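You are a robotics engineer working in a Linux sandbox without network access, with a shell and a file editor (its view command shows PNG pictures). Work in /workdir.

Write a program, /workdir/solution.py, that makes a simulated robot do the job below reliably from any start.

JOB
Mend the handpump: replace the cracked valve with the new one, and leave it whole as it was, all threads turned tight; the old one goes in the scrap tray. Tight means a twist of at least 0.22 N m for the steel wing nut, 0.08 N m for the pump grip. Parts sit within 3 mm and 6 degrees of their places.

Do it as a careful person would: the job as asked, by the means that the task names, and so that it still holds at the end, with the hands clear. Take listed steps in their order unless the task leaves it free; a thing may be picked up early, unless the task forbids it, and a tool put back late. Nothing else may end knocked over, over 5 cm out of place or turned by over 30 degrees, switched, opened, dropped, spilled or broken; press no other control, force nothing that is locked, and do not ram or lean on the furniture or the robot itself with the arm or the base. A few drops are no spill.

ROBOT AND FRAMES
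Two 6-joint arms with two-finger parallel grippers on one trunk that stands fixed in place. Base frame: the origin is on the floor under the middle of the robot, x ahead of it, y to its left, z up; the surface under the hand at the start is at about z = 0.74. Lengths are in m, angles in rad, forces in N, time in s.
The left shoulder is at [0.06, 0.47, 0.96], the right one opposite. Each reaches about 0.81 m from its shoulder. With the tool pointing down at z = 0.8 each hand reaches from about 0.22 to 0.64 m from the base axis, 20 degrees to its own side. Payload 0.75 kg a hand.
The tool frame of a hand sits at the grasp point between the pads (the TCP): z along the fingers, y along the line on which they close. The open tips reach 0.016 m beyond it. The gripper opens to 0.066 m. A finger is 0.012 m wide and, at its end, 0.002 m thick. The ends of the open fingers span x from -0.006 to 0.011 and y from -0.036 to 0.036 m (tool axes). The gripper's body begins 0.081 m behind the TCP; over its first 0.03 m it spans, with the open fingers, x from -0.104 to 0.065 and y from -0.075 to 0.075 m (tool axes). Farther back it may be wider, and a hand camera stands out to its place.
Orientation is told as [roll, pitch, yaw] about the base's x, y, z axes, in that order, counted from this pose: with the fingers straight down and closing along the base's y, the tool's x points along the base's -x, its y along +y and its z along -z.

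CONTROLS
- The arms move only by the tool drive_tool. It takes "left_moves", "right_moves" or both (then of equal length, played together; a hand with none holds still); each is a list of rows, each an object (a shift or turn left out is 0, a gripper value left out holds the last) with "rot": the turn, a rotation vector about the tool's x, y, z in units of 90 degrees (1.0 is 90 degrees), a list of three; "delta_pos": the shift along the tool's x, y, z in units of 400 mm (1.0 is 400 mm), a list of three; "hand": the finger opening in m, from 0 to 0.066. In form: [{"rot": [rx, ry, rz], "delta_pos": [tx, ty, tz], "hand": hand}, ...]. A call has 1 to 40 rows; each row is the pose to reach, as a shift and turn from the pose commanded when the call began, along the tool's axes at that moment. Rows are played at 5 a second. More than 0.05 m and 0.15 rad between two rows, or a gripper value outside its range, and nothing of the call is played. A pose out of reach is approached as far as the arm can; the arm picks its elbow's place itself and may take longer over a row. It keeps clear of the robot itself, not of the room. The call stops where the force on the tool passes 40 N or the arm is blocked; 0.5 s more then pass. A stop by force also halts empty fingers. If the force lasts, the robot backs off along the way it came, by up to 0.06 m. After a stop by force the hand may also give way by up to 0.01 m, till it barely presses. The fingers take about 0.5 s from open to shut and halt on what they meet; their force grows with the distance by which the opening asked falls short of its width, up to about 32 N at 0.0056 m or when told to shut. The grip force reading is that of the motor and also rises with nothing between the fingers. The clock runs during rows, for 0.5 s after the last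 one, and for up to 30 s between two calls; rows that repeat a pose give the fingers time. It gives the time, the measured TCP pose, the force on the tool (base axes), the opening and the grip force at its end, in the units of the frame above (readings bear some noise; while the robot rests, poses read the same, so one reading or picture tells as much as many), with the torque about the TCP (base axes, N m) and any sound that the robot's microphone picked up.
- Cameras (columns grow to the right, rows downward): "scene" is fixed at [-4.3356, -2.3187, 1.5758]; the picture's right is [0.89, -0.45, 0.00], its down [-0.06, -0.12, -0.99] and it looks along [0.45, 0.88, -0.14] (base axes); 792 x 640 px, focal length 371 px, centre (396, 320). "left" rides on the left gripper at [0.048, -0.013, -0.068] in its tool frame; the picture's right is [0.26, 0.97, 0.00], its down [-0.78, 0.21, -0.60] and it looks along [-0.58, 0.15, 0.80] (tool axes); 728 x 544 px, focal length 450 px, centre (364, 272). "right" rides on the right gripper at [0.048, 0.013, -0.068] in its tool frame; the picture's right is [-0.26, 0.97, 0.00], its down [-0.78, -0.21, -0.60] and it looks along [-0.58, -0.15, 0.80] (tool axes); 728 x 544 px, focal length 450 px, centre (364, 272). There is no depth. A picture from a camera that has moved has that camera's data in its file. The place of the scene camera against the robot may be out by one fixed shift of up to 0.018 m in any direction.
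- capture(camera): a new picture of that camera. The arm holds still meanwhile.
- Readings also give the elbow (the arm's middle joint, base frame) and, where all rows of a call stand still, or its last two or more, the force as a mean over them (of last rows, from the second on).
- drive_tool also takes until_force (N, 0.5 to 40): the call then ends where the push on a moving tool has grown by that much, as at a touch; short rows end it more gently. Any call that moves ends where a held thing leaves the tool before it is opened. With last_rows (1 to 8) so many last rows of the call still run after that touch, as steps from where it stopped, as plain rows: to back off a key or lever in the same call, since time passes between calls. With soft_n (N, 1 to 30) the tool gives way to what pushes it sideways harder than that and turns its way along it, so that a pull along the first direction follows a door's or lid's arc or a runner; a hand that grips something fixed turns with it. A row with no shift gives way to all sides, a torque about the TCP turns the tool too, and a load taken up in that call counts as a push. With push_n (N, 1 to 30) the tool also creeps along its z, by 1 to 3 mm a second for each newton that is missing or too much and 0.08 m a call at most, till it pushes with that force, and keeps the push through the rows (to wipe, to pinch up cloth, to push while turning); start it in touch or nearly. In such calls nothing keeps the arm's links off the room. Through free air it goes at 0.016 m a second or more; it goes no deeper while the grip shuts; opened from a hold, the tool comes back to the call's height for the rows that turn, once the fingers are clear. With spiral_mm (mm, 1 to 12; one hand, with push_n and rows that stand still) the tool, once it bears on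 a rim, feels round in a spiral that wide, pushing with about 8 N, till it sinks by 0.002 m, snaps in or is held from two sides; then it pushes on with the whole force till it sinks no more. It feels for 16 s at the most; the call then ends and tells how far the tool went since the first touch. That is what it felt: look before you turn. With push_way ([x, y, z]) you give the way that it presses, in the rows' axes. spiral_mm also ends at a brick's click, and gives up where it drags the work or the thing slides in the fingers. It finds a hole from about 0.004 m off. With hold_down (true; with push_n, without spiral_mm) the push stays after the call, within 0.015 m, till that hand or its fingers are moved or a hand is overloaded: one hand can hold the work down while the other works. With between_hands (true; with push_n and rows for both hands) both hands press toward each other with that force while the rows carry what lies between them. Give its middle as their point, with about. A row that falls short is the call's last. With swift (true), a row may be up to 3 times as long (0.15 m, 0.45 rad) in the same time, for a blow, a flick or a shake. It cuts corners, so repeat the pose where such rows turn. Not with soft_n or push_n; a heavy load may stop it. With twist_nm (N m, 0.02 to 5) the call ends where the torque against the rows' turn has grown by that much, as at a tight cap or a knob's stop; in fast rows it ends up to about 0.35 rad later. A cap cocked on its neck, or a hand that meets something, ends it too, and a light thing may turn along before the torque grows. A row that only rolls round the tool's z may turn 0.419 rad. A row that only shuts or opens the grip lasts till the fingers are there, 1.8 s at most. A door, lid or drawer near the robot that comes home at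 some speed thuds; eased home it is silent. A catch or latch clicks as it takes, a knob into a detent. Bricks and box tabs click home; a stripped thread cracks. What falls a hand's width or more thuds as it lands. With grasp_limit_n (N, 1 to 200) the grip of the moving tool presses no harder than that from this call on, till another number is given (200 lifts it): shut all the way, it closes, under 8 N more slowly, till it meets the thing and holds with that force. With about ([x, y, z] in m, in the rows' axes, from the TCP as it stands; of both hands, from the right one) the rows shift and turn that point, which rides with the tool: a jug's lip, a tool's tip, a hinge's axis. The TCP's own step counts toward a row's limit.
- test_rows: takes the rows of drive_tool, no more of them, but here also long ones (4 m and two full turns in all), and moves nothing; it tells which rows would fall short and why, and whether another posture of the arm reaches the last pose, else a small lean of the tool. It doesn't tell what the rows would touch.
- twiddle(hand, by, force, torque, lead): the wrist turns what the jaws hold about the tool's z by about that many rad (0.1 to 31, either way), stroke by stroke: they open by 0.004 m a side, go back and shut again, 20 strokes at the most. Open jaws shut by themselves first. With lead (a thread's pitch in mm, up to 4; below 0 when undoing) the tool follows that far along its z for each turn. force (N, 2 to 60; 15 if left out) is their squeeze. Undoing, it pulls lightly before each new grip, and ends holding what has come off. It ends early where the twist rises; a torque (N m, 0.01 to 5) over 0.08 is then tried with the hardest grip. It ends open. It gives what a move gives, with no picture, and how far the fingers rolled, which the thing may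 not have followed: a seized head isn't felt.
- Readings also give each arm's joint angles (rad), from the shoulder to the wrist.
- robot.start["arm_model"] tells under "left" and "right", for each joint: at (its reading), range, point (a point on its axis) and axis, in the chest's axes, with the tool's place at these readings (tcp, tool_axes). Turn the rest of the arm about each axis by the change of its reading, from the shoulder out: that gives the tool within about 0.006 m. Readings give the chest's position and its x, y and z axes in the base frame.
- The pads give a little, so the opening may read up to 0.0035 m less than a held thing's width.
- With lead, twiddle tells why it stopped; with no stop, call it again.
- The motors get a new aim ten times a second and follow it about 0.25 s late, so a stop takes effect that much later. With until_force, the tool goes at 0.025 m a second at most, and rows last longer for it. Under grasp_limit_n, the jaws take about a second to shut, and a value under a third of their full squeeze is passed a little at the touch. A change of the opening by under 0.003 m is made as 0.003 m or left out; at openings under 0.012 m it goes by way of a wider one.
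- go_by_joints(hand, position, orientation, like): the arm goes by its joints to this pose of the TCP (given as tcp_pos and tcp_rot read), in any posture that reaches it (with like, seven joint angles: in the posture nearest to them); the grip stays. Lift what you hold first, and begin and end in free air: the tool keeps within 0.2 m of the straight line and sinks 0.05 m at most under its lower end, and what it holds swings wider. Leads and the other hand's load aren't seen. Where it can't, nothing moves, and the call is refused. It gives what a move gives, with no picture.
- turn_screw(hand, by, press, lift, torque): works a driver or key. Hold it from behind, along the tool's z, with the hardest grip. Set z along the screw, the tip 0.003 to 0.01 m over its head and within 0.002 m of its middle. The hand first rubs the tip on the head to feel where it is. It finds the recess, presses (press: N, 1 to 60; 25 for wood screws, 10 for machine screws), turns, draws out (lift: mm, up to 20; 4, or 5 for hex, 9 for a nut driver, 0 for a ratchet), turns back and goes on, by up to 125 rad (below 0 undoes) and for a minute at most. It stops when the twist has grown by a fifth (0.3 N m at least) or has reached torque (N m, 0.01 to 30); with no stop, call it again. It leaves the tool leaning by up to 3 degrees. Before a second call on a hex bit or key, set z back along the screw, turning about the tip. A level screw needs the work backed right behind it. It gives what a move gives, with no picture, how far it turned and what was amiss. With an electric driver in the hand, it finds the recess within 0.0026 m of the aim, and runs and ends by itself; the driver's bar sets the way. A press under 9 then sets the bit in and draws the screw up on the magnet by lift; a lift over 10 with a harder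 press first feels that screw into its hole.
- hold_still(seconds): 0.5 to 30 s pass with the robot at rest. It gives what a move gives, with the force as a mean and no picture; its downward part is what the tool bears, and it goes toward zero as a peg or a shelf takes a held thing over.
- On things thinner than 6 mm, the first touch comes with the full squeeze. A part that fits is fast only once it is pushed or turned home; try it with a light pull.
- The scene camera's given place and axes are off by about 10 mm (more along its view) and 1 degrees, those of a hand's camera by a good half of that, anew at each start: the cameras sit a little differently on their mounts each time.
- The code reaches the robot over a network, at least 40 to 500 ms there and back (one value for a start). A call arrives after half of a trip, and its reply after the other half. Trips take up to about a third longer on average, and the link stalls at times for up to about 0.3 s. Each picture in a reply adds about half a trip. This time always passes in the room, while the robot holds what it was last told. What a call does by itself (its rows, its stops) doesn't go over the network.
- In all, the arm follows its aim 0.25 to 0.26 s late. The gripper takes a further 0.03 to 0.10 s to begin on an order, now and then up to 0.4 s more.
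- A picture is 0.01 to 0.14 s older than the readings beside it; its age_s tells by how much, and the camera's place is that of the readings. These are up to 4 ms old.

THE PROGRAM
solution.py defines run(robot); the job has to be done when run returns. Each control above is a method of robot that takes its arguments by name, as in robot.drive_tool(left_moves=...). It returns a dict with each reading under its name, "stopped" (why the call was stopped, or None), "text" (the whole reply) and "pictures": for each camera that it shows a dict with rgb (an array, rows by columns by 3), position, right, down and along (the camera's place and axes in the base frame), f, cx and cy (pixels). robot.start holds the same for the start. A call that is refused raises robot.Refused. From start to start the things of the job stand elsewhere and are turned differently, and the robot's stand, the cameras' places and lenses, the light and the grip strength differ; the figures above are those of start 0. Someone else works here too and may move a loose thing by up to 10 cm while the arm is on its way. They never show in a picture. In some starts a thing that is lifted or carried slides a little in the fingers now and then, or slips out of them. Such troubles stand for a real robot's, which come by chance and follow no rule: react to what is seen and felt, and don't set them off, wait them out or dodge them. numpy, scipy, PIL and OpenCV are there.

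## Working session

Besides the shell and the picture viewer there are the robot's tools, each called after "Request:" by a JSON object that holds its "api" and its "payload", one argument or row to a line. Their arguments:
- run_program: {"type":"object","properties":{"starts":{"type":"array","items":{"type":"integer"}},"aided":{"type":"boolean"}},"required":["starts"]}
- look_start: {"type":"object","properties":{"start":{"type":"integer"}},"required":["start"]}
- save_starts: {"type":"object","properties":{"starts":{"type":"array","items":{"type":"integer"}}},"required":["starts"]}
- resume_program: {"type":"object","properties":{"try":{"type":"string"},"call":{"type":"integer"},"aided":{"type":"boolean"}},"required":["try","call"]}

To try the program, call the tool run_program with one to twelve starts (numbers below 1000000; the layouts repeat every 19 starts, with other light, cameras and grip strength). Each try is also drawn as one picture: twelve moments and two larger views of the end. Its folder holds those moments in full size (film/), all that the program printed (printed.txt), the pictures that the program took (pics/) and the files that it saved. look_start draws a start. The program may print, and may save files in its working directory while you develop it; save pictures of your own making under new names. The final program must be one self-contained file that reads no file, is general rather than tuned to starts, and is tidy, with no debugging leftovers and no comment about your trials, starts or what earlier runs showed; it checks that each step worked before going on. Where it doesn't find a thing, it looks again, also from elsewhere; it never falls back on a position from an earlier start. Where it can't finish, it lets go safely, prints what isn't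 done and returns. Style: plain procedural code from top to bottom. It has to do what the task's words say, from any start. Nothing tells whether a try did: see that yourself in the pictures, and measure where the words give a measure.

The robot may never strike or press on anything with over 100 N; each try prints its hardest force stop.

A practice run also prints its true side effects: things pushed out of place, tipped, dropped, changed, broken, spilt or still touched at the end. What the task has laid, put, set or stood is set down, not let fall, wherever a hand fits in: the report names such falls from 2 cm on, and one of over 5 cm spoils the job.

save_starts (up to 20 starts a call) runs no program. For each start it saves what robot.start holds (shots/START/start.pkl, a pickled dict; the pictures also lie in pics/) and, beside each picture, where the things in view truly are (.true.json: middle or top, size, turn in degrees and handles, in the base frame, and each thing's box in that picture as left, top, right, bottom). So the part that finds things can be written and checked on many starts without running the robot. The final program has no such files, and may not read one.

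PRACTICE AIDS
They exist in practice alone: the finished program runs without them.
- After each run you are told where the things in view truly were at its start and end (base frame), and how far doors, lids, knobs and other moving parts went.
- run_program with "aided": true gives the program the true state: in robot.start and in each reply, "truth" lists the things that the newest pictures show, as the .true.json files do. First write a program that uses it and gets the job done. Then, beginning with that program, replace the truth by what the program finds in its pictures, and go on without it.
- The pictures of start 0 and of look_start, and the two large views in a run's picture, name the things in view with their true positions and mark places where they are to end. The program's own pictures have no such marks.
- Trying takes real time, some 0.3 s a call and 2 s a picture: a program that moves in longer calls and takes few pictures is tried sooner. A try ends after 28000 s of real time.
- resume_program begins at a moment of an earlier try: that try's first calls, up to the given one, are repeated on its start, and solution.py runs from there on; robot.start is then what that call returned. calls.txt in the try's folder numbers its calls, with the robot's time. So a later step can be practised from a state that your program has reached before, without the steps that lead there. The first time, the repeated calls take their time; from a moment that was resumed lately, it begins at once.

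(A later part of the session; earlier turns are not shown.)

```bash
cd /workdir; for d in runs/045_start*; do echo "=== $d"; grep -nE "DROP|RECOVERED|^fallen|stand up|put with tilt" $d/log.txt | cut -c1-260; done
```

```text
=== runs/045_start200
424:DROP left nut flange [-57.7   52.36 142.04] 23.6661403577982
442:fallen [(0.57, array([-70.,   2.,  27.]), 153), (0.57, array([-64.,  -3.,  12.]), 153), (0.56, array([-75.,   5.,  41.]), 152), (0.55, array([-74.,  11.,  39.]), 140), (0.54, array([-57.,  -4.,  -5.]), 28), (0.53, array([-23.,  53.,  14.]), 37)]
455:fallen [(0.59, array([-57.,  -1.,   8.]), 55), (0.58, array([-71.,   3.,  21.]), 127), (0.58, array([-75.,  -2.,  18.]), 131), (0.55, array([-69.,  11.,  11.]), 49), (0.54, array([-69., -22.,  23.]), 113), (0.54, array([-67.,  -8.,  15.]), 65)]
479:fallen [(0.58, array([-57.,   1.,   7.]), 55), (0.57, array([-80.,  12.,  32.]), 135), (0.57, array([-74., -28.,  16.]), 97), (0.56, array([-70., -17.,  13.]), 119), (0.56, array([-74.,  -2.,  28.]), 144), (0.56, array([-64.,  -3.,  19.]), 91)]
504:fallen [(0.56, array([-35.,  26.,  43.]), 33), (0.53, array([-17.,  42.,  46.]), 42), (0.51, array([-62.,  38.,  24.]), 106), (0.51, array([-36.,  26.,  44.]), 33), (0.51, array([-69.,  50.,  38.]), 105), (0.5, array([-16.,  27.,  47.]), 75)]
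528:fallen [(0.51, array([-46.,  57.,  34.]), 118), (0.51, array([-35.,  25.,  41.]), 34), (0.49, array([-56.,  41.,  37.]), 117), (0.49, array([-35.,  27.,  42.]), 34), (0.49, array([-30.,  26.,  50.]), 113), (0.48, array([-43.,  31.,  58.]), 133)]
559:fallen [(0.62, array([-100.,  -74.,   19.]), 75), (0.6, array([-97., -80.,  -0.]), 96), (0.59, array([-95., -75.,  22.]), 91), (0.59, array([-104.,  -96.,    2.]), 105), (0.58, array([-96., -85.,  -2.]), 75), (0.57, array([-94., -87.,  -1.]), 75)]
572:fallen [(0.8, array([-107.,  -78.,    7.]), 91), (0.75, array([-112.,  -76.,   15.]), 91), (0.59, array([-121.,  -71.,   13.]), 89), (0.57, array([-118.,  -74.,   13.]), 89), (0.56, array([-116.,  -87.,    4.]), 86), (0.55, array([-116.,  -98.,   10.]), 95
585:stand up left nut left tilt 88.18130660910636 lean 14.0 0.054
607:RECOVERED left nut [-99.51 -56.6   -0.04] 0.005075644978770731 after 155.39999999999998
689:DROP right nut flange [-31.94 -65.67 204.01] 1.3367193614656232
767:fallen [(0.56, array([-37.,  32.,  38.]), 24), (0.56, array([-31.,  35.,  23.]), 24), (0.54, array([-124.,   34.,   10.]), 101), (0.54, array([-70.,  -7.,  43.]), 149), (0.54, array([-66., -12.,  26.]), 150), (0.54, array([-22.,  61.,  31.]), 45)]
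778:fallen [(0.6, array([-37.,   7.,  49.]), 68), (0.6, array([-42.,  -1.,  65.]), 78), (0.59, array([-30.,  33.,  59.]), 65), (0.56, array([-39.,   6.,  50.]), 68), (0.56, array([-43.,   0.,  64.]), 78), (0.55, array([-33.,  18.,  45.]), 56)]
803:fallen [(0.54, array([-44.,  10.,  61.]), 66), (0.54, array([-29.,  23.,  66.]), 70), (0.52, array([-63.,  22.,  32.]), 144), (0.52, array([-32.,  25.,  69.]), 84), (0.52, array([-29.,  18.,  82.]), 161), (0.51, array([-27.,  18.,  93.]), 162)]
827:fallen [(0.76, array([-153.,   40.,   21.]), 117), (0.63, array([-148.,   38.,   12.]), 124), (0.62, array([-148.,   45.,   16.]), 145), (0.6, array([-150.,   47.,    7.]), 81), (0.59, array([-147.,   39.,   12.]), 68), (0.58, array([-148.,   32.,   20.]),
829:stand up right nut left tilt 123.75887714063698 lean 42.0 0.054
853:put with tilt 32.03519896013124
868:RECOVERED right nut [-187.65   74.17   -0.05] 0.007025372259578058 after 116.79999999999995
1056:DROP cage flange [-47.96 -66.88 137.35] 12.80380585951058
1074:RECOVERED cage [ -36.11 -207.21   -0.02] 0.008455843551733025 after 2.800000000000068
1096:DROP old valve bench [-166.39   15.95  106.13] 60.52314771652745
1116:fallen [(0.69, array([-141.,  -77.,    2.]), 102), (0.68, array([-136.,  -74.,    2.]), 92), (0.68, array([-290.,  -16.,    2.]), 82), (0.67, array([-288.,  -11.,   17.]), 82), (0.67, array([ -16., -153.,   18.]), 124), (0.67, array([  -6., -175.,    8.])
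1130:fallen [(0.75, array([-137.,  -84.,   17.]), 131), (0.65, array([-134.,  -87.,    7.]), 65), (0.61, array([-142.,  -70.,   12.]), 98), (0.59, array([-134.,  -74.,    6.]), 109), (0.58, array([-132.,  -77.,    8.]), 58), (0.58, array([-144.,  -71.,   22.])
1132:NOT RECOVERED old valve Traceback (most recent call last):
=== runs/045_start201
402:DROP left nut bench [-164.18  -49.97   98.69] 62.66022561927712
420:fallen [(0.73, array([-162.,  -69.,   16.]), 89), (0.7, array([-164.,  -68.,   11.]), 71), (0.7, array([-168.,  -69.,   13.]), 70), (0.66, array([-155.,  -76.,    2.]), 89), (0.62, array([-175.,  -70.,   11.]), 73), (0.61, array([-162.,  -81.,   23.]), 137
432:fallen [(0.71, array([-161.,  -72.,    2.]), 73), (0.68, array([-159.,  -71.,    6.]), 91), (0.64, array([-166.,  -71.,    2.]), 71), (0.59, array([-166.,  -66.,   13.]), 91), (0.58, array([-169.,  -81.,   16.]), 85), (0.57, array([-177.,  -76.,   -1.]), 6
435:stand up left nut left tilt 89.671163375942 lean 21.0 0.054
456:RECOVERED left nut [-154.82  -62.74   -0.03] 0.0042033905662471165 after 66.90000000000003
542:DROP right nut flange [-33.38 -45.55 192.88] 17.163021487336295
622:fallen [(0.63, array([-64.,  -5.,  13.]), 39), (0.63, array([-61.,   3.,  14.]), 34), (0.59, array([-66.,  -6.,  17.]), 144), (0.57, array([-17., -29., 138.]), 88), (0.57, array([-65.,  -1.,  12.]), 120), (0.57, array([-54.,  -3.,   1.]), 34)]
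635:fallen [(0.65, array([-55.,   1.,   5.]), 55), (0.61, array([-81.,   2.,  23.]), 132), (0.6, array([-69.,   2.,  19.]), 127), (0.59, array([-74., -10.,  16.]), 132), (0.58, array([-67.,  13.,   9.]), 48), (0.58, array([-71., -21.,  13.]), 95)]
659:fallen [(0.62, array([-67.,   0.,   9.]), 47), (0.62, array([-70.,  -8.,  12.]), 119), (0.59, array([-71.,   2.,  13.]), 111), (0.59, array([-83., -22.,  26.]), 120), (0.59, array([-72., -14.,  14.]), 40), (0.59, array([-71.,  -5.,  25.]), 143)]
685:fallen [(0.55, array([-51., -30., 124.]), 78), (0.52, array([-58., -28., 133.]), 65), (0.51, array([-57., -20., 139.]), 95), (0.51, array([-55., -31., 136.]), 77), (0.5, array([-51., -32., 143.]), 117), (0.5, array([-53., -25., 147.]), 147)]
710:fallen [(0.48, array([-40., -34., 132.]), 142), (0.48, array([-28., -28., 114.]), 142), (0.48, array([-17., -20., 113.]), 132), (0.48, array([-32., -18., 113.]), 124), (0.47, array([-36., -40., 132.]), 133), (0.47, array([-27.,  -8., 100.]), 43)]
739:fallen [(0.57, array([188.,  38.,  18.]), 51), (0.57, array([ -14., -110.,    9.]), 77), (0.56, array([-58.,   4.,  15.]), 161), (0.56, array([172.,  23.,  31.]), 134), (0.55, array([176.,   7.,  31.]), 120), (0.55, array([-16., 105.,  16.]), 79)]
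753:fallen [(0.53, array([192.,   2.,  13.]), 113), (0.52, array([194.,  18.,  -1.]), 55), (0.52, array([186.,  15.,  21.]), 131), (0.51, array([183.,  32.,  16.]), 54), (0.5, array([192.,  15.,   2.]), 55), (0.5, array([196.,  47.,  10.]), 132)]
778:fallen [(0.53, array([194.,  17.,  -1.]), 55), (0.52, array([192.,   3.,  12.]), 113), (0.51, array([188.,  16.,  22.]), 131), (0.51, array([195.,  19.,  -0.]), 55), (0.5, array([202.,  52.,  14.]), 54), (0.5, array([184.,  33.,  16.]), 54)]
804:fallen [(0.56, array([ -21., -102.,   20.]), 92), (0.55, array([ -14., -101.,   14.]), 92), (0.54, array([ -17., -111.,   18.]), 81), (0.54, array([  -5., -101.,    9.]), 92), (0.52, array([  -9., -119.,   11.]), 112), (0.52, array([ -16., -111.,   16.]), 
828:fallen [(0.54, array([ -20., -102.,   19.]), 92), (0.54, array([ -13., -101.,   13.]), 92), (0.53, array([  -7., -111.,    9.]), 63), (0.52, array([ -15., -110.,   15.]), 99), (0.52, array([ -19., -117.,   12.]), 65), (0.51, array([ -19., -121.,   19.]), 9
857:fallen [(0.59, array([-65., -28.,   9.]), 121), (0.58, array([-59., -13.,  -3.]), 21), (0.58, array([-74., -30.,  26.]), 142), (0.58, array([-60., -20.,  14.]), 43), (0.57, array([-82., -37.,  37.]), 121), (0.57, array([-27., -85.,  54.]), 90)]
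870:fallen [(0.66, array([-59.,   4.,  11.]), 56), (0.63, array([-75.,   7.,  23.]), 119), (0.62, array([-71.,   0.,  14.]), 130), (0.62, array([-67.,  -4.,  11.]), 64), (0.6, array([-84.,  12.,  28.]), 130), (0.59, array([-55.,   5.,  -0.]), 43)]
895:fallen [(0.61, array([-69.,  -7.,  10.]), 112), (0.6, array([-62.,  -3.,   7.]), 58), (0.59, array([-68., -28.,  10.]), 92), (0.59, array([-69., -13.,  10.]), 42), (0.58, array([-81., -18.,  21.]), 113), (0.58, array([-76., -14.,  14.]), 99)]
920:fallen [(0.47, array([-14., -83.,  45.]), 94), (0.47, array([-27., -47.,  19.]), 43), (0.47, array([-37., -68.,  39.]), 114), (0.47, array([-40., -52.,  37.]), 43), (0.46, array([-19., -84.,  46.]), 98), (0.45, array([-44., -53.,  40.]), 111)]
944:fallen [(0.51, array([-28., -45.,  18.]), 43), (0.49, array([-39., -52.,  36.]), 43), (0.49, array([-14., -84.,  45.]), 94), (0.44, array([-40., -36.,  30.]), 44), (0.44, array([ -16., -104.,   38.]), 122), (0.44, array([-27., -86.,  48.]), 75)]
974:fallen [(0.6, array([187.,  16.,   2.]), 57), (0.6, array([191.,  23.,  -1.]), 42), (0.59, array([175.,  28.,  15.]), 57), (0.58, array([179.,  33.,  15.]), 42), (0.58, array([176.,  25.,  19.]), 57), (0.57, array([185.,  10.,  10.]), 113)]
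988:fallen [(0.52, array([185.,  13.,  20.]), 116), (0.51, array([196.,  -3.,  10.]), 117), (0.51, array([199.,  10.,  -5.]), 49), (0.51, array([202.,  42.,   2.]), 69), (0.5, array([193.,  19.,   1.]), 49), (0.5, array([193.,  54.,  12.]), 124)]
1013:fallen [(0.51, array([208.,  48.,   0.]), 49), (0.5, array([209., -12.,   3.]), 93), (0.5, array([199.,   3.,   9.]), 132), (0.5, array([199.,  12.,  -5.]), 41), (0.5, array([201.,  58.,  17.]), 132), (0.49, array([184.,  58.,  27.]), 133)]
1039:fallen [(0.56, array([ -9., 103.,  15.]), 111), (0.54, array([  9., 104.,  -0.]), 34), (0.52, array([ -1., 109.,   9.]), 94), (0.52, array([ -3., 111.,  16.]), 35), (0.51, array([-16., 110.,   7.]), 66), (0.51, array([-17., 111.,  14.]), 105)]
1063:fallen [(0.55, array([-13., 121.,  13.]), 90), (0.53, array([-14., 120.,  12.]), 90), (0.52, array([-26., 120.,  26.]), 90), (0.52, array([-28., 108.,  19.]), 22), (0.51, array([-13., 107.,  21.]), 110), (0.51, array([-26., 111.,  17.]), 58)]
1094:fallen [(0.58, array([-63., -14.,  15.]), 128), (0.58, array([-67., -15.,  30.]), 127), (0.57, array([-67., -20.,  27.]), 27), (0.56, array([-71., -30.,  41.]), 129), (0.55, array([-65.,  -3.,  16.]), 37), (0.54, array([ -24., -109.,   24.]), 56)]
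1106:fallen [(0.64, array([-57.,   3.,   9.]), 56), (0.63, array([-74.,   7.,  19.]), 130), (0.62, array([-70.,  14.,  18.]), 120), (0.6, array([-54.,  15.,   9.]), 66), (0.59, array([-62., -13.,  15.]), 58), (0.58, array([-73.,  -4.,  26.]), 105)]
1131:fallen [(0.61, array([-68.,  -4.,  10.]), 115), (0.6, array([-73., -19.,  15.]), 117), (0.6, array([-60.,   5.,  12.]), 58), (0.6, array([-76., -30.,  17.]), 95), (0.58, array([-60., -16.,   5.]), 64), (0.58, array([-79.,  -3.,  30.]), 133)]
1156:fallen [(0.55, array([ -12., -102.,   13.]), 91), (0.54, array([  -9., -119.,   11.]), 72), (0.54, array([ -15., -109.,   19.]), 79), (0.53, array([ -19., -122.,   21.]), 93), (0.53, array([ -22., -109.,   23.]), 99), (0.53, array([ -11., -102.,   15.]), 
1180:fallen [(0.57, array([ -10., -124.,   11.]), 73), (0.55, array([ -22., -125.,   23.]), 96), (0.55, array([  -9., -124.,   12.]), 73), (0.55, array([ -17., -113.,   18.]), 78), (0.53, array([ -20., -114.,   24.]), 107), (0.52, array([ -13., -116.,   14.]),
1211:fallen [(0.57, array([176.,   6.,   4.]), 39), (0.57, array([193.,  15., -15.]), 38), (0.57, array([166.,  13.,   7.]), 55), (0.56, array([179.,   6., -11.]), 55), (0.56, array([187., -15.,   3.]), 107), (0.56, array([184.,  25.,   1.]), 144)]
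1225:fallen [(0.55, array([194.,  21.,   0.]), 47), (0.54, array([186.,  37.,  11.]), 47), (0.52, array([191.,  28.,   5.]), 47), (0.52, array([194.,   2.,  10.]), 128), (0.51, array([198.,   6.,  -5.]), 44), (0.51, array([186.,  19.,  22.]), 127)]
1250:fallen [(0.55, array([195.,  -2.,   9.]), 110), (0.53, array([191.,  24.,   3.]), 52), (0.53, array([185.,  29.,   9.]), 52), (0.53, array([197.,  14.,  -4.]), 52), (0.52, array([184.,  17.,  25.]), 127), (0.5, array([205.,  41.,  10.]), 116)]
1278:RECOVERED right nut [-225.63 -118.43   -0.01] 0.004296997893863211 after 463.1
1395:DROP cage flange [-30.09  45.56 201.56] 25.070171924884736
1414:fallen [(0.58, array([169.,  70., -18.]), 44), (0.57, array([152.,  71.,  -3.]), 44), (0.56, array([150.,  66.,  -7.]), 39), (0.55, array([  65., -193.,  -14.]), 44), (0.55, array([135.,  74.,  11.]), 44), (0.55, array([207., -27.,   6.]), 132)]
1428:fallen [(0.6, array([168.,  87.,  -5.]), 48), (0.55, array([166.,  71.,  -4.]), 47), (0.53, array([153.,  85.,   8.]), 48), (0.52, array([132.,  64.,   8.]), 54), (0.51, array([140.,  88.,  -1.]), 54), (0.51, array([161.,  55.,  -4.]), 48)]
1453:fallen [(0.58, array([166.,  73.,  -5.]), 48), (0.56, array([162.,  86.,   2.]), 48), (0.51, array([151.,  60.,  -0.]), 50), (0.5, array([180.,  86.,  -9.]), 46), (0.5, array([143.,  95.,  -0.]), 54), (0.49, array([154.,  44.,  -5.]), 50)]
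1479:fallen [(0.54, array([  95., -187.,   11.]), 53), (0.53, array([  92., -232.,   36.]), 144), (0.53, array([  71., -196.,  -11.]), 41), (0.52, array([  60., -189.,   -2.]), 40), (0.51, array([ 109., -192.,   34.]), 143), (0.51, array([ 103., -196.,   -1.])
1503:fallen [(0.58, array([ 112., -191.,  -16.]), 20), (0.54, array([  91., -186.,  -13.]), 13), (0.53, array([  43., -179.,   -4.]), 15), (0.52, array([  91., -184.,   33.]), 163), (0.5, array([ 103., -173.,  -16.]), 14), (0.5, array([  77., -193.,  -14.]), 1
1533:fallen [(0.73, array([-101., -103.,   -8.]), 36), (0.71, array([ -91., -104.,   -6.]), 45), (0.71, array([-100.,  -91.,   25.]), 159), (0.69, array([-94., -92.,  10.]), 27), (0.66, array([-105.,  -93.,   11.]), 36), (0.66, array([ -86., -107.,   -2.]), 60
1546:fallen [(0.61, array([ -99., -110.,   21.]), 156), (0.58, array([ -97., -109.,  -12.]), 19), (0.57, array([-106.,  -97.,   -8.]), 33), (0.57, array([-106., -102.,   22.]), 166), (0.53, array([ -90., -116.,   -2.]), 67), (0.53, array([-69., -76.,  -8.]), 3
1571:fallen [(0.65, array([-92., -73.,   9.]), 47), (0.63, array([-77., -72.,  -8.]), 47), (0.63, array([-99., -96.,  -6.]), 17), (0.61, array([-108., -102.,   28.]), 168), (0.61, array([-114., -109.,   25.]), 151), (0.6, array([-88., -95.,   4.]), 64)]
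1601:fallen [(0.67, array([-99., -98., -13.]), 28), (0.67, array([128.,  62.,  42.]), 142), (0.67, array([-122.,  -88.,    9.]), 112), (0.66, array([-102.,  -98.,  -14.]), 9), (0.65, array([-110., -106.,   20.]), 157), (0.65, array([-82., -74.,  -4.]), 55)]
1613:fallen [(0.59, array([ -94., -107.,  -13.]), 20), (0.59, array([-105.,  -98.,  -10.]), 35), (0.57, array([-102., -101.,    4.]), 21), (0.55, array([-104., -109.,   28.]), 157), (0.55, array([ -93., -111.,    5.]), 67), (0.54, array([-104.,  -96.,   18.]),
1638:fallen [(0.65, array([-93., -95., -12.]), 20), (0.63, array([-115.,  -88.,   23.]), 124), (0.62, array([-84., -93.,  -3.]), 67), (0.61, array([-106., -106.,   16.]), 126), (0.61, array([-90., -83.,  -5.]), 56), (0.59, array([-103.,  -98.,    4.]), 20)]
1664:fallen [(0.54, array([98., 69., 19.]), 85), (0.51, array([93., 62.,  9.]), 110), (0.5, array([82., 73., 17.]), 111), (0.5, array([80., 70., 17.]), 102), (0.5, array([87., 59., 25.]), 107), (0.49, array([134.,  69.,  18.]), 70)]
< truncated lines 76-324 >
...ray([87., 57.,  2.]), 78), (0.65, array([91., 66., 22.]), 79)]
1801:fallen [(0.69, array([157., 127., -16.]), 36), (0.69, array([139., 119.,  -3.]), 36), (0.69, array([125., 108.,  10.]), 36), (0.68, array([149., 187., -13.]), 37), (0.68, array([193., 121.,  25.]), 142), (0.68, array([177., 107.,  35.]), 142)]
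1817:fallen [(0.68, array([192., 147.,  27.]), 134), (0.68, array([201., 128.,  18.]), 134), (0.67, array([201., 113.,  18.]), 134), (0.62, array([186., 130.,  33.]), 134), (0.62, array([187., 115.,  33.]), 135), (0.61, array([193.,  94.,  27.]), 135)]
1842:fallen [(0.6, array([206., 155.,  14.]), 123), (0.58, array([144., 154.,  -3.]), 43), (0.57, array([205., 126.,  14.]), 122), (0.56, array([199., 142.,  27.]), 147), (0.56, array([130., 114.,  10.]), 62), (0.56, array([159., 116.,   1.]), 58)]
1868:fallen [(0.54, array([149.,  80.,  -8.]), 43), (0.53, array([139.,  72.,   4.]), 44), (0.53, array([155., 118.,  -3.]), 37), (0.53, array([144., 118.,   7.]), 43), (0.53, array([160., 112., -10.]), 42), (0.53, array([149.,  76.,   6.]), 40)]
1894:fallen [(0.63, array([134., 116.,  11.]), 57), (0.6, array([140.,  94.,   1.]), 58), (0.59, array([149., 127.,  -7.]), 56), (0.59, array([133.,  81.,  11.]), 58), (0.57, array([140., 141.,   5.]), 56), (0.55, array([150.,  84.,  -7.]), 57)]
1928:fallen [(0.71, array([94., 35., 15.]), 104), (0.71, array([83., 40., 42.]), 104), (0.7, array([87., 77., 21.]), 104), (0.7, array([95., 74.,  8.]), 104), (0.7, array([36., 29., 16.]), 78), (0.7, array([96., 58., 11.]), 104)]
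1944:fallen [(0.63, array([91., 34.,  5.]), 71), (0.63, array([93., 62., 17.]), 72), (0.61, array([44., 38., 23.]), 103), (0.61, array([90., 48., 11.]), 71), (0.61, array([42., 63., 25.]), 93), (0.61, array([73., 49., 14.]), 66)]
1972:fallen [(0.62, array([94., 59., 19.]), 118), (0.58, array([96., 74., 18.]), 119), (0.56, array([93., 66., 20.]), 121), (0.55, array([82., 64., 38.]), 119), (0.54, array([59., 65., -5.]), 55), (0.54, array([81., 81., 28.]), 122)]
1999:fallen [(0.67, array([94., 41., 13.]), 117), (0.64, array([37., 42., 13.]), 67), (0.64, array([92., 52., 27.]), 118), (0.64, array([85., 42., 36.]), 118), (0.63, array([71., 45., 27.]), 113), (0.61, array([61., 53., 24.]), 119)]
2026:fallen [(0.56, array([ 88., 109.,   1.]), 32), (0.56, array([ 94., 111.,  35.]), 141), (0.55, array([36., 97., 39.]), 113), (0.55, array([82., 36., 34.]), 161), (0.55, array([81., 26., 27.]), 114), (0.55, array([ 60., 113.,  -7.]), 38)]
2057:fallen [(0.75, array([-86.,  51.,   0.]), 57), (0.75, array([-77.,  56., -15.]), 57), (0.74, array([-95.,  46.,  14.]), 57), (0.73, array([  54., -281.,  -15.]), 41), (0.72, array([  36., -270.,   -1.]), 42), (0.71, array([  20., -257.,   13.]), 42)]
2071:fallen [(0.64, array([-43.,  74.,  32.]), 116), (0.62, array([-83.,  66.,  -3.]), 59), (0.61, array([-93.,  79.,  11.]), 50), (0.59, array([-82.,  26.,  -4.]), 61), (0.58, array([-77.,  31.,   3.]), 36), (0.57, array([-97.,  29.,  25.]), 150)]
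2098:fallen [(0.64, array([-87.,  37.,   5.]), 43), (0.63, array([-80.,  69.,  -4.]), 43), (0.61, array([-41.,  72.,  30.]), 122), (0.6, array([-78.,  26.,  -5.]), 44), (0.59, array([-56.,  62.,  41.]), 121), (0.59, array([-44.,  54.,  34.]), 122)]
2123:fallen [(0.58, array([  38., -298.,  -12.]), 25), (0.57, array([  46., -273.,  -14.]), 25), (0.55, array([  33., -254.,  -10.]), 26), (0.55, array([  31., -272.,   -9.]), 25), (0.52, array([  34., -311.,    0.]), 85), (0.51, array([  59., -322.,  -15.]), 
2147:fallen [(0.6, array([  39., -306.,  -13.]), 25), (0.58, array([  36., -266.,  -12.]), 25), (0.57, array([  33., -248.,  -11.]), 26), (0.57, array([  61., -304.,   34.]), 162), (0.56, array([  38., -285.,  -13.]), 25), (0.53, array([  22., -269.,   -9.]), 
2177:fallen [(0.67, array([ 123., -202.,   -8.]), 54), (0.66, array([  43., -270.,   -3.]), 39), (0.65, array([  55., -277.,  -13.]), 39), (0.64, array([  93., -192.,    9.]), 55), (0.64, array([  19., -256.,   14.]), 39), (0.64, array([   4., -129.,   10.]), 
2189:fallen [(0.68, array([ 135., -184.,   19.]), 157), (0.67, array([ 134., -201.,   19.]), 157), (0.67, array([ 120., -193.,   24.]), 157), (0.64, array([ 139., -186.,  -15.]), 23), (0.63, array([ 120., -177.,   24.]), 157), (0.62, array([ 121., -201.,  -12.
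2213:fallen [(0.7, array([ 139., -192.,   18.]), 158), (0.69, array([ 123., -193.,   21.]), 157), (0.69, array([ 125., -177.,   21.]), 157), (0.64, array([ 173., -202.,   18.]), 160), (0.63, array([ 136., -209.,   18.]), 158), (0.63, array([ 126., -196.,  -13.
2237:fallen [(0.56, array([   1., -260.,   33.]), 129), (0.54, array([  15., -258.,   21.]), 152), (0.54, array([  30., -310.,    3.]), 29), (0.54, array([  31., -263.,    1.]), 34), (0.54, array([  54., -299.,  -14.]), 28), (0.54, array([  17., -273.,   19.])
2261:fallen [(0.62, array([  45., -311.,  -15.]), 25), (0.61, array([  40., -272.,  -13.]), 26), (0.59, array([  34., -258.,  -12.]), 26), (0.58, array([  40., -295.,  -15.]), 26), (0.58, array([   8., -273.,  -10.]), 28), (0.56, array([   9., -290.,  -10.]), 
2292:RECOVERED cage [293.83 -35.21  -0.03] 0.002901116945710997 after 459.80000000000007
2317:DROP old valve bench [-130.55   70.18  141.46] 59.721915297794865
2337:fallen [(0.74, array([-85.,  61.,  18.]), 95), (0.74, array([-76.,  58.,   4.]), 95), (0.72, array([-73.,  61.,   6.]), 132), (0.7, array([-275.,   -0.,   15.]), 77), (0.7, array([-278.,   -7.,    1.]), 77), (0.7, array([-82.,  65.,  20.]), 132)]
2350:fallen [(0.76, array([-85.,  60.,  17.]), 99), (0.7, array([-77.,  61.,   9.]), 126), (0.67, array([-78.,  64.,  10.]), 127), (0.67, array([-86.,  66.,  26.]), 128), (0.65, array([-77.,  65.,  10.]), 133), (0.64, array([-82.,  67.,  20.]), 75)]
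2353:NOT RECOVERED old valve Traceback (most recent call last):
=== runs/045_start205
378:DROP left nut flange [-31.71  64.36 205.2 ] 21.829295761977868
449:fallen [(0.57, array([-72.,  18.,  47.]), 157), (0.57, array([-64.,  13.,  18.]), 158), (0.56, array([-68.,  11.,  35.]), 141), (0.56, array([-21.,  72., 150.]), 102), (0.56, array([-65.,  12.,  14.]), 13), (0.56, array([-69.,   9.,  35.]), 157)]
458:fallen [(0.63, array([-82.,  13.,  38.]), 142), (0.61, array([-68.,   1.,  18.]), 141), (0.6, array([-64.,  -3.,  15.]), 54), (0.6, array([-55.,  -1.,   3.]), 44), (0.59, array([-75.,  12.,  26.]), 131), (0.57, array([-66.,   8.,   9.]), 24)]
479:fallen [(0.6, array([-77.,   9.,  17.]), 106), (0.6, array([-84.,   4.,  26.]), 131), (0.6, array([-55.,  22.,  11.]), 132), (0.59, array([-70.,   9.,  14.]), 44), (0.59, array([-76., -22.,  19.]), 125), (0.59, array([-75.,  -3.,  18.]), 122)]
504:fallen [(0.49, array([-37.,  49., 149.]), 120), (0.48, array([-35.,  50., 117.]), 68), (0.47, array([-42.,  24., 168.]), 139), (0.46, array([-24.,  40., 128.]), 135), (0.46, array([-30.,  49., 117.]), 67), (0.46, array([-48.,  23., 154.]), 128)]
526:fallen [(0.48, array([-25.,  22., 151.]), 152), (0.46, array([  8.,  64., 178.]), 127), (0.45, array([-28.,  15., 150.]), 139), (0.45, array([-28.,  46., 173.]), 116), (0.44, array([ -5.,  49., 120.]), 59), (0.44, array([-29.,  27., 164.]), 118)]
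555:fallen [(0.73, array([-86., -29.,   2.]), 77), (0.71, array([-88., -27.,   1.]), 77), (0.64, array([-88., -26.,  -3.]), 56), (0.63, array([-83., -28.,   4.]), 93), (0.62, array([-99., -46.,  10.]), 111), (0.61, array([-81., -35.,   6.]), 93)]
565:fallen [(0.74, array([-100.,  -22.,   18.]), 80), (0.74, array([-87., -30.,   3.]), 81), (0.72, array([-91., -25.,  10.]), 130), (0.63, array([-102.,  -18.,   23.]), 112), (0.62, array([-104.,  -18.,   14.]), 51), (0.61, array([-103.,  -21.,   18.]), 143)]
578:stand up left nut left tilt 90.28881448008667 lean 42.0 0.054
597:put with tilt 6.661613285376812
608:RECOVERED left nut [-164.91   65.38   -0.02] 0.009361510934074812 after 190.39999999999998
688:DROP right nut flange [-55.24 -75.87 167.27] 20.217664254113348
703:RECOVERED right nut [-118.79  -62.36   -0.07] 0.0031110348373173335 after 3.199999999999932
865:DROP cage seat [-34.88 -26.11 110.46] 13.888959513064375
941:fallen [(0.6, array([-88.,  62.,  20.]), 71), (0.59, array([-84.,  52.,   5.]), 71), (0.59, array([ 138., -186.,  -14.]), 38), (0.59, array([189., -76., -19.]), 40), (0.59, array([175., -55.,  30.]), 133), (0.58, array([ 167., -200.,  -16.]), 54)]
950:fallen [(0.61, array([-45.,  76.,  36.]), 114), (0.55, array([-85.,  51.,  -5.]), 64), (0.55, array([-41.,  61.,  29.]), 114), (0.55, array([-86.,  81.,  -2.]), 51), (0.55, array([-45.,  69.,  10.]), 110), (0.54, array([-62.,  91.,  31.]), 128)]
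971:fallen [(0.57, array([-40.,  68.,  28.]), 110), (0.57, array([-86.,  52.,   1.]), 56), (0.56, array([-91.,  67.,   7.]), 72), (0.54, array([-83.,  35.,  -1.]), 57), (0.54, array([-45.,  67.,  43.]), 119), (0.54, array([-82.,  69.,  -7.]), 56)]
992:fallen [(0.59, array([ 127., -183.,   19.]), 156), (0.56, array([ 141., -193.,   18.]), 157), (0.55, array([ 159., -181.,   22.]), 159), (0.55, array([ 144., -192.,  -15.]), 24), (0.54, array([ 176., -174.,   23.]), 160), (0.54, array([ 128., -191.,  -12.]
1012:fallen [(0.59, array([ 194., -182.,   18.]), 161), (0.57, array([ 127., -191.,   20.]), 157), (0.57, array([ 177., -180.,   23.]), 161), (0.56, array([ 174., -196.,   18.]), 160), (0.56, array([ 161., -172.,   22.]), 159), (0.56, array([ 130., -190.,  -11
1040:fallen [(0.65, array([140., -98.,   8.]), 52), (0.63, array([ 133., -130.,   19.]), 53), (0.63, array([130., -76.,  25.]), 52), (0.63, array([131., 180.,  18.]), 54), (0.63, array([137., -32.,  15.]), 52), (0.63, array([151., -43.,  -5.]), 52)]
1050:fallen [(0.51, array([138., -86.,   2.]), 49), (0.51, array([ 147., -134.,   -8.]), 49), (0.51, array([ 148., -117.,   -9.]), 49), (0.5, array([ 148., -102.,   -8.]), 49), (0.49, array([206., -95.,  16.]), 134), (0.49, array([ 205., -113.,   15.]), 134)]
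1071:fallen [(0.56, array([ 150., -113.,   -7.]), 48), (0.55, array([ 138., -111.,    4.]), 49), (0.55, array([ 149., -130.,   -7.]), 49), (0.55, array([150., -97.,  -8.]), 49), (0.53, array([136., -87.,   7.]), 49), (0.53, array([138., -72.,   5.]), 49)]
1091:fallen [(0.58, array([192., 181.,  31.]), 125), (0.57, array([198., 197.,  22.]), 125), (0.52, array([192., 162.,  29.]), 125), (0.49, array([146., 185.,  -2.]), 53), (0.49, array([138., 211.,  12.]), 54), (0.48, array([142., 150.,   7.]), 51)]
1111:fallen [(0.54, array([143., 180.,  12.]), 67), (0.54, array([147., 216.,   4.]), 67), (0.54, array([141., 160.,  16.]), 66), (0.53, array([151., 166.,  -4.]), 66), (0.53, array([145., 197.,   8.]), 67), (0.52, array([147., 148.,   3.]), 66)]
1140:fallen [(0.66, array([-84.,  64.,   0.]), 69), (0.65, array([-89.,  53.,  14.]), 69), (0.61, array([195.,  23.,  11.]), 135), (0.61, array([115.,  35.,   4.]), 43), (0.61, array([-94.,  43.,  28.]), 69), (0.6, array([135.,  47.,  -6.]), 43)]
1149:fallen [(0.6, array([-46.,  76.,  36.]), 115), (0.57, array([-92.,  79.,   7.]), 50), (0.56, array([-64.,  89.,  31.]), 127), (0.54, array([-51.,  76.,  20.]), 111), (0.54, array([-47.,  55.,  15.]), 111), (0.53, array([-88.,  62.,   1.]), 49)]
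1171:fallen [(0.59, array([-86.,  40.,   4.]), 44), (0.58, array([-86.,  61.,  -1.]), 44), (0.56, array([-75.,  53., -10.]), 44), (0.55, array([-45.,  70.,  36.]), 122), (0.55, array([-78.,  24.,  -5.]), 45), (0.54, array([-87.,  78.,  -2.]), 61)]
1194:fallen [(0.55, array([150.,  10.,  -7.]), 55), (0.55, array([148.,  -9.,  -5.]), 55), (0.52, array([144.,  43.,   1.]), 55), (0.51, array([150.,  25.,  -7.]), 55), (0.51, array([138.,  18.,   9.]), 55), (0.48, array([203.,  21.,  18.]), 127)]
1214:fallen [(0.48, array([204.,  24.,  21.]), 141), (0.46, array([193.,  -9.,  30.]), 144), (0.46, array([145.,  51.,  -7.]), 48), (0.45, array([174.,  11.,  -6.]), 39), (0.45, array([163.,  42.,  -2.]), 41), (0.45, array([194.,  72.,  16.]), 113)]
1244:fallen [(0.59, array([ 36., 124.,  -1.]), 65), (0.58, array([95., 52.,  5.]), 97), (0.57, array([93., 69., 17.]), 97), (0.57, array([88., 76., 32.]), 97), (0.57, array([ 23., 130.,  13.]), 65), (0.56, array([ 20., 123.,  -2.]), 65)]
1254:fallen [(0.54, array([  3., 130.,  12.]), 71), (0.53, array([ 11., 145.,  33.]), 129), (0.53, array([45., 82., 29.]), 103), (0.53, array([  3., 132.,  27.]), 71), (0.52, array([ 34., 131.,  11.]), 72), (0.51, array([ 16., 134.,  21.]), 132)]
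1276:fallen [(0.49, array([ 15., 136.,  23.]), 120), (0.49, array([ 27., 141.,   1.]), 36), (0.48, array([ 22., 131.,  12.]), 108), (0.48, array([ 51., 134., -10.]), 30), (0.48, array([  7., 119.,  28.]), 107), (0.47, array([ 18., 159.,   8.]), 72)]
1301:fallen [(0.59, array([92., 38., 12.]), 70), (0.58, array([89., 76.,  3.]), 68), (0.57, array([45., 44., 36.]), 107), (0.57, array([88., 57.,  2.]), 69), (0.56, array([42., 59., 27.]), 107), (0.56, array([90., 23., -2.]), 71)]
1324:fallen [(0.56, array([88., 43.,  3.]), 78), (0.55, array([89., 64.,  4.]), 78), (0.53, array([43., 64., 37.]), 110), (0.53, array([90., 26., 13.]), 79), (0.5, array([41., 45., 35.]), 111), (0.5, array([85., 46., 27.]), 133)]
1353:fallen [(0.62, array([192.,   1.,  15.]), 138), (0.62, array([170., 144.,  29.]), 138), (0.61, array([195.,  19.,  25.]), 140), (0.61, array([213.,  28.,  10.]), 140), (0.61, array([187., 157.,  14.]), 138), (0.6, array([166.,  44.,  37.]), 139)]
1363:fallen [(0.57, array([154., -43.,  -8.]), 54), (0.56, array([152., -14.,  -6.]), 55), (0.56, array([152.,   3.,  -7.]), 55), (0.55, array([149.,  28.,  -2.]), 55), (0.55, array([145., -26.,   4.]), 55), (0.54, array([142.,  13.,   7.]), 55)]
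1384:fallen [(0.56, array([151.,   3.,  -6.]), 55), (0.56, array([152., -26.,  -7.]), 54), (0.55, array([143., -26.,   6.]), 54), (0.55, array([141.,  -2.,   9.]), 55), (0.55, array([143.,  29.,   7.]), 55), (0.54, array([152.,  20.,  -6.]), 55)]
1404:fallen [(0.5, array([135., 172.,  14.]), 62), (0.5, array([170., 155.,   7.]), 54), (0.49, array([147., 171.,  -4.]), 62), (0.49, array([138., 110.,   9.]), 61), (0.49, array([141., 124.,   7.]), 61), (0.49, array([205., 147.,  19.]), 124)]
1424:fallen [(0.51, array([146., 176.,  -0.]), 63), (0.5, array([139., 156.,  11.]), 63), (0.5, array([146., 128.,  -1.]), 62), (0.49, array([138., 179.,  14.]), 64), (0.49, array([145., 108.,   2.]), 62), (0.48, array([138., 137.,  12.]), 63)]
1452:fallen [(0.56, array([ 163., -204.,  -23.]), 42), (0.55, array([ 147., -189.,   -8.]), 42), (0.54, array([ 195., -196.,    5.]), 138), (0.54, array([ -25., -272.,  -10.]), 72), (0.53, array([ -34., -235.,   18.]), 72), (0.53, array([ 129., -176.,    4.]),
1462:fallen [(0.51, array([ 159., -183.,  -16.]), 15), (0.48, array([ 148., -174.,  -12.]), 15), (0.47, array([ 200., -192.,   20.]), 140), (0.46, array([ 180., -190.,  -17.]), 15), (0.46, array([ 206., -206.,   16.]), 139), (0.46, array([ 140., -190.,  -17.])
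1475:NOT RECOVERED cage Traceback (most recent call last):
```

```bash
cd /workdir; for d in runs/045_start*; do echo "=== $d"; grep -nE "DROP|RECOVERED|stand up|put with tilt" $d/log.txt | cut -c1-150; done; echo; for d in runs/045_start20{0,3,4,5}; do echo "=== $d"; n=$(grep -n "NOT RECOVERED" $d/log.txt | cut -d: -f1); head -n $n $d/log.txt | tail -n 14 | grep -vE "^   \.|leg|^fallen" | cut -c1-220; done
```

```text
=== runs/045_start200
424:DROP left nut flange [-57.7   52.36 142.04] 23.6661403577982
585:stand up left nut left tilt 88.18130660910636 lean 14.0 0.054
607:RECOVERED left nut [-99.51 -56.6   -0.04] 0.005075644978770731 after 155.39999999999998
689:DROP right nut flange [-31.94 -65.67 204.01] 1.3367193614656232
829:stand up right nut left tilt 123.75887714063698 lean 42.0 0.054
853:put with tilt 32.03519896013124
868:RECOVERED right nut [-187.65   74.17   -0.05] 0.007025372259578058 after 116.79999999999995
1056:DROP cage flange [-47.96 -66.88 137.35] 12.80380585951058
1074:RECOVERED cage [ -36.11 -207.21   -0.02] 0.008455843551733025 after 2.800000000000068
1096:DROP old valve bench [-166.39   15.95  106.13] 60.52314771652745
1132:NOT RECOVERED old valve Traceback (most recent call last):
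=== runs/045_start201
402:DROP left nut bench [-164.18  -49.97   98.69] 62.66022561927712
435:stand up left nut left tilt 89.671163375942 lean 21.0 0.054
456:RECOVERED left nut [-154.82  -62.74   -0.03] 0.0042033905662471165 after 66.90000000000003
542:DROP right nut flange [-33.38 -45.55 192.88] 17.163021487336295
1278:RECOVERED right nut [-225.63 -118.43   -0.01] 0.004296997893863211 after 463.1
1395:DROP cage flange [-30.09  45.56 201.56] 25.070171924884736
2526:stand up cage left tilt 39.51690525362323 lean 35.0 0.062
4787:NOT RECOVERED cage Traceback (most recent call last):
=== runs/045_start202
476:DROP left nut cover [ 10.64  43.2  192.58] 28.081463183700595
693:stand up left nut left tilt 11.240863696706247 lean 11.588210888030378 0.03
716:put with tilt 1.2509414821405076
730:RECOVERED left nut [-165.48   69.78   -0.04] 0.007045120737377364 after 173.8
814:DROP right nut cover [ -7.66 -67.62 203.13] 10.397452555266831
908:stand up right nut right tilt 69.77974739654258 lean 27.86634935154881 0.03
934:put with tilt 1.0213165803849025
952:RECOVERED right nut [-166.01  -91.34   -0.03] 0.005868078196364006 after 103.79999999999995
1152:DROP cage bench [-184.38  -12.67  134.17] 69.4741893507156
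1160:RECOVERED cage [-184.75   62.57   -0.03] 0.015354951997182783 after 7.099999999999909
1183:DROP old valve seat [-11.35  16.95 138.07] 3.504326743525784
1446:stand up old valve left tilt 18.223973547312745 lean 19.28156236752168 0.028
1468:put with tilt 1.0534240501127436
1475:RECOVERED old valve [-166.39  140.55   -0.07] 0.016012854526070854 after 128.79999999999995
1497:DROP new valve bench [-124.64  -72.79   80.65] 29.905083233427582
1505:RECOVERED new valve [-106.35 -106.77    0.02] 0.012306263389170615 after 8.100000000000023
=== runs/045_start203
396:DROP left nut cover [-12.57  56.16 204.71] 15.455886209824955
489:stand up left nut left tilt 123.31403680346902 lean 42.0 0.054
513:put with tilt 31.562272140331892
527:RECOVERED left nut [-164.16   79.28   -0.07] 0.004317485213278735 after 111.60000000000002
607:DROP right nut bench [-172.61   32.75  148.81] 54.77449573814033
640:stand up right nut left tilt 125.99818809986225 lean 42.0 0.054
664:put with tilt 43.92709373952882
678:RECOVERED right nut [-164.45    6.52   -0.04] 0.007428404156756258 after 82.29999999999995
818:DROP cage seat [ 38.74  27.27 142.77] 19.559990381848458
1591:NOT RECOVERED cage Traceback (most recent call last):
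=== runs/045_start204
497:DROP left nut flange [-45.96  55.08 189.34] 20.97487582843137
573:RECOVERED left nut [-86.52  33.39  -0.03] 0.00474690884177831 after 26.400000000000034
652:DROP right nut cover [  7.78 -63.63 204.32] 6.677293180780639
1048:RECOVERED right nut [ 107.07 -119.66    5.86] 4.489492597448574 after 263.2
1206:DROP cage seat [ 27.8    0.83 113.  ] 12.383885424314103
2292:RECOVERED cage [293.83 -35.21  -0.03] 0.002901116945710997 after 459.80000000000007
2317:DROP old valve bench [-130.55   70.18  141.46] 59.721915297794865
2353:NOT RECOVERED old valve Traceback (most recent call last):
=== runs/045_start205
378:DROP left nut flange [-31.71  64.36 205.2 ] 21.829295761977868
578:stand up left nut left tilt 90.28881448008667 lean 42.0 0.054
597:put with tilt 6.661613285376812
608:RECOVERED left nut [-164.91   65.38   -0.02] 0.009361510934074812 after 190.39999999999998
688:DROP right nut flange [-55.24 -75.87 167.27] 20.217664254113348
703:RECOVERED right nut [-118.79  -62.36   -0.07] 0.0031110348373173335 after 3.199999999999932
865:DROP cage seat [-34.88 -26.11 110.46] 13.888959513064375
1475:NOT RECOVERED cage Traceback (most recent call last):

=== runs/045_start200
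picture 60 left t=833.2
      TRUTH new valve [0.379, 0.153, 0.751] yaw -149.0 tilt 0 [0.74, 0.763]
      TRUTH valve cage [0.456, -0.109, 0.754] yaw 142.0 tilt 180 [0.74, 0.769]
      TRUTH pump barrel [0.488, 0.329, 0.785] yaw -89.0 tilt 0 [0.74, 0.83]
      TRUTH spout head [0.465, 0.329, 0.84] yaw -89.0 tilt 0 [0.823, 0.858]
      TRUTH pump cover [0.488, 0.329, 0.868] yaw -88.0 tilt 0 [0.858, 0.879]
      TRUTH steel wing nut [0.391, 0.041, 0.751] yaw -117.0 tilt 0 [0.74, 0.762]
      TRUTH steel wing nut [0.302, 0.174, 0.751] yaw -156.0 tilt 0 [0.74, 0.762]
      TRUTH pump grip [0.488, 0.328, 0.895] yaw -87.0 tilt 0 [0.879, 0.912]
      TRUTH cracked valve [0.349, 0.024, 0.752] yaw 157.0 tilt 127 [0.722, 0.782]
      TRUTH scrap tray [0.63, -0.2, 0.755] yaw -90.0 tilt 0 [0.74, 0.77]
refit old valve 0.83 150 0.04 [-139.54  -84.2    19.81] yaw 128.6 moved [-2.36  0.24  2.95] [ 3.79  1.91 -5.45]
NOT RECOVERED old valve Traceback (most recent call last):
=== runs/045_start203
refit cage 0.32 27 0.11 [ 158.43 -178.98  -10.08] yaw 116.6 moved [1.3  1.22 4.06] [4.37 5.18 1.24]
refit cage 0.49 68 0.11 [ 127.28 -179.53   -9.59] yaw 110.8 moved [-4.45 -3.    2.85] [-1.44  4.91  1.25]
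refit cage 0.72 79 0.11 [ 136.79 -189.76  -12.55] yaw 112.2 moved [-6.05 -3.47  3.53] [-1.72  1.88  0.38]
refit cage 0.34 21 0.12 [ 172.55 -242.16   23.51] yaw 115.0 moved [ 1.59 -4.43  4.29] [10.32  2.2  -1.04]
refit cage 0.2 30 0.12 [ 154.91 -167.12   -8.24] yaw 118.0 moved [-3.06 -2.7   2.36] [-6.68 12.03  2.98]
refit cage 0.28 34 0.12 [ 164.92 -227.39   31.92] yaw 114.4 moved [ 2.75 -2.8   7.81] [ 4.94 -3.17 -1.88]
refit cage 0.27 21 0.11 [ 174.41 -189.2   -13.31] yaw 119.0 moved [ 0.1  -1.55  2.68] [-3.3   2.8   0.98]
refit cage 0.14 14 0.11 [ 170.3  -175.63   -8.99] yaw 119.9 moved [-0.59 -2.28  2.89] [-4.13  2.13  0.88]
refit cage 0.39 28 0.14 [ 152.78 -234.35   21.74] yaw 109.0 moved [ 6.92 -3.42 -0.37] [14.42  8.76  0.1 ]
refit cage 0.4 60 0.14 [ 154.32 -214.17   38.55] yaw 114.3 moved [ 5.64 -2.51  0.23] [10.55  9.58  3.45]
refit cage 0.15 11 0.11 [ 184.38 -212.47   22.37] yaw 120.4 moved [-1.3  -0.38 -0.51] [ 0.43 -1.46 -0.5 ]
refit cage 0.23 7 0.12 [ 190.37 -227.55   17.59] yaw 119.3 moved [ 1.07  0.7  -1.34] [ 0.75 -0.56 -0.29]
NOT RECOVERED cage Traceback (most recent call last):
=== runs/045_start204
picture 111 left t=1335.5
      TRUTH new valve [0.434, -0.052, 0.751] yaw 81.0 tilt 0 [0.74, 0.763]
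      TRUTH pump barrel [0.488, 0.332, 0.785] yaw -90.0 tilt 0 [0.74, 0.83]
      TRUTH pump plunger [0.489, 0.332, 0.823] yaw -90.0 tilt 0 [0.756, 0.889]
      TRUTH spout head [0.466, 0.333, 0.84] yaw -90.0 tilt 0 [0.823, 0.858]
      TRUTH pump cover [0.489, 0.332, 0.868] yaw -90.0 tilt 0 [0.858, 0.879]
      TRUTH steel wing nut [0.405, 0.128, 0.751] yaw -40.0 tilt 0 [0.74, 0.762]
      TRUTH steel wing nut [0.606, -0.019, 0.751] yaw 144.0 tilt 0 [0.74, 0.762]
      TRUTH pump grip [0.489, 0.332, 0.895] yaw -90.0 tilt 0 [0.879, 0.912]
      TRUTH cracked valve [0.402, 0.157, 0.752] yaw -134.0 tilt 127 [0.727, 0.777]
refit old valve 0.64 70 0.08 [-86.08  60.4   16.24] yaw 98.5 moved [-1.14  0.3  -0.54] [-0.55  1.37  0.84]
refit old valve 0.83 113 0.08 [-81.61  63.51  15.97] yaw -166.7 moved [-4.25  2.65  7.39] [ 3.77  4.66 -5.33]
NOT RECOVERED old valve Traceback (most recent call last):
=== runs/045_start205
refit cage 0.35 28 0.13 [ 157.9  -184.61  -12.01] yaw 113.4 moved [-0.96 -1.48  3.84] [-0.35  2.67  0.77]
refit cage 0.31 50 0.13 [ 148.43 -174.8    -8.1 ] yaw 111.5 moved [ 0.84 -1.25  4.16] [-1.24  0.96  0.2 ]
refit cage 0.23 19 0.14 [ 195.97 -192.83   22.86] yaw 118.6 moved [-4.49 -1.28  2.91] [-2.14 -4.74  1.43]
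refit cage 0.17 20 0.14 [ 179.37 -190.79  -15.59] yaw 116.9 moved [-0.89 -1.26  1.01] [-3.63  5.13  1.04]
refit cage 0.29 23 0.14 [ 200.61 -207.98   20.35] yaw 118.8 moved [-5.36 -2.39  4.58] [ -0.25 -10.82  -0.21]
refit cage 0.71 70 0.14 [ 136.73 -192.03  -15.02] yaw 108.5 moved [-3.75 -1.64  1.52] [3.13 2.59 0.36]
refit cage 0.16 25 0.14 [ 161.53 -170.63   -9.47] yaw 116.2 moved [-1.37 -3.77  1.51] [-12.82  12.12   3.03]
refit cage 0.11 6 0.14 [ 169.98 -224.02   18.91] yaw 112.8 moved [ 1.11  0.01 -0.29] [0.43 3.4  0.96]
refit cage 0.11 4 0.14 [ 197.75 -250.48   20.03] yaw 115.8 moved [ 1.65 -1.47  2.29] [2.23 3.96 0.81]
refit cage 0.09 6 0.14 [ 176.93 -208.18  -14.7 ] yaw 116.8 moved [ 0.48  0.32 -1.74] [-0.02 -2.46 -0.48]
refit cage 0.38 42 0.14 [ 167.69 -197.35  -14.42] yaw 113.2 moved [ 1.78 -0.44  2.01] [-1.59 -0.13 -0.12]
refit cage 0.15 6 0.14 [ 190.23 -234.84   25.17] yaw 115.8 moved [ 1.45 -0.84  2.88] [-0.23  4.87  1.44]
NOT RECOVERED cage Traceback (most recent call last):
```

```bash
cd /workdir; for s in 201 203 205 204; do d=runs/045_start$s; n=$(grep -n "DROP cage" $d/log.txt | cut -d: -f1); echo "== $s"; tail -n +$n $d/log.txt | grep -E "^picture|TRUTH valve cage" | head -n 24 | cut -c1-120 | tr '\n' '|'; echo; done; ls runs/045_start203/pics | tail -5
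```

```text
== 201
picture 70 left t=1024.8|picture 71 left t=1037.7|picture 72 left t=1045.2|picture 73 left t=1062.2|picture 74 left t=1070.0|picture 75 left t=1082.7|picture 76 left t=1094.2|picture 77 left t=1105.5|picture 78 left t=1114.9|picture 79 left t=1125.6|picture 80 left t=1137.0|picture 81 left t=1155.4|picture 82 left t=1167.1|picture 83 left t=1178.0|picture 84 left t=1185.4|picture 85 left t=1198.8|picture 86 left t=1211.1|picture 87 left t=1226.6|picture 88 left t=1237.1|picture 89 left t=1251.4|picture 90 left t=1260.8|picture 91 left t=1271.7|picture 92 left t=1297.0|picture 93 left t=1318.6|
== 203
picture 47 left t=679.4|picture 48 left t=685.7|      TRUTH valve cage [0.69, 0.433, 0.764] yaw 60.0 tilt 90 [0.733, 0.796]|picture 49 left t=697.7|picture 50 left t=706.4|picture 51 left t=725.8|picture 52 left t=732.3|picture 53 left t=749.4|picture 54 left t=756.5|picture 55 left t=765.6|picture 56 left t=774.7|picture 57 left t=780.7|picture 58 left t=789.3|      TRUTH valve cage [0.69, 0.433, 0.764] yaw 60.0 tilt 90 [0.733, 0.796]|picture 59 left t=795.9|picture 60 left t=806.7|picture 61 left t=820.4|picture 62 left t=827.9|picture 63 left t=844.7|picture 64 left t=857.6|      TRUTH valve cage [0.69, 0.433, 0.764] yaw 60.0 tilt 90 [0.733, 0.796]|picture 65 left t=875.5|picture 66 left t=885.8|      TRUTH valve cage [0.69, 0.433, 0.764] yaw 60.0 tilt 90 [0.733, 0.796]|
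== 205
picture 51 left t=744.3|picture 52 left t=752.4|picture 53 left t=764.2|picture 54 left t=775.1|picture 55 left t=782.3|picture 56 left t=791.4|picture 57 left t=801.2|picture 58 left t=807.7|picture 59 left t=819.9|picture 60 left t=830.2|picture 61 left t=837.0|picture 62 left t=846.6|picture 63 left t=856.0|picture 64 left t=869.0|picture 65 left t=877.9|picture 66 left t=889.2|picture 67 left t=908.1|picture 68 left t=915.0|picture 69 left t=926.2|picture 70 left t=933.9|picture 71 left t=943.0|picture 72 left t=976.5|picture 73 left t=1000.2|picture 74 left t=1012.8|
== 204
picture 65 left t=838.4|      TRUTH valve cage [0.787, 0.064, 0.754] yaw -39.0 tilt 180 [0.74, 0.769]|picture 66 left t=845.7|      TRUTH valve cage [0.787, 0.064, 0.754] yaw -39.0 tilt 180 [0.74, 0.769]|picture 67 left t=864.1|picture 68 left t=877.5|      TRUTH valve cage [0.787, 0.064, 0.754] yaw -39.0 tilt 180 [0.74, 0.769]|picture 69 left t=888.8|      TRUTH valve cage [0.787, 0.064, 0.754] yaw -39.0 tilt 180 [0.74, 0.769]|picture 70 left t=896.4|      TRUTH valve cage [0.787, 0.064, 0.754] yaw -39.0 tilt 180 [0.74, 0.769]|picture 71 left t=912.0|      TRUTH valve cage [0.787, 0.064, 0.754] yaw -39.0 tilt 180 [0.74, 0.769]|picture 72 left t=918.0|      TRUTH valve cage [0.787, 0.064, 0.754] yaw -39.0 tilt 180 [0.74, 0.769]|picture 73 left t=926.7|      TRUTH valve cage [0.787, 0.064, 0.754] yaw -39.0 tilt 180 [0.74, 0.769]|picture 74 left t=936.7|picture 75 left t=944.4|picture 76 left t=953.8|      TRUTH valve cage [0.787, 0.064, 0.754] yaw -39.0 tilt 180 [0.74, 0.769]|picture 77 left t=960.4|      TRUTH valve cage [0.787, 0.064, 0.754] yaw -39.0 tilt 180 [0.74, 0.769]|picture 78 left t=971.7|
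289_left.png
292_left.json
292_left.png
294_left.json
294_left.png
```

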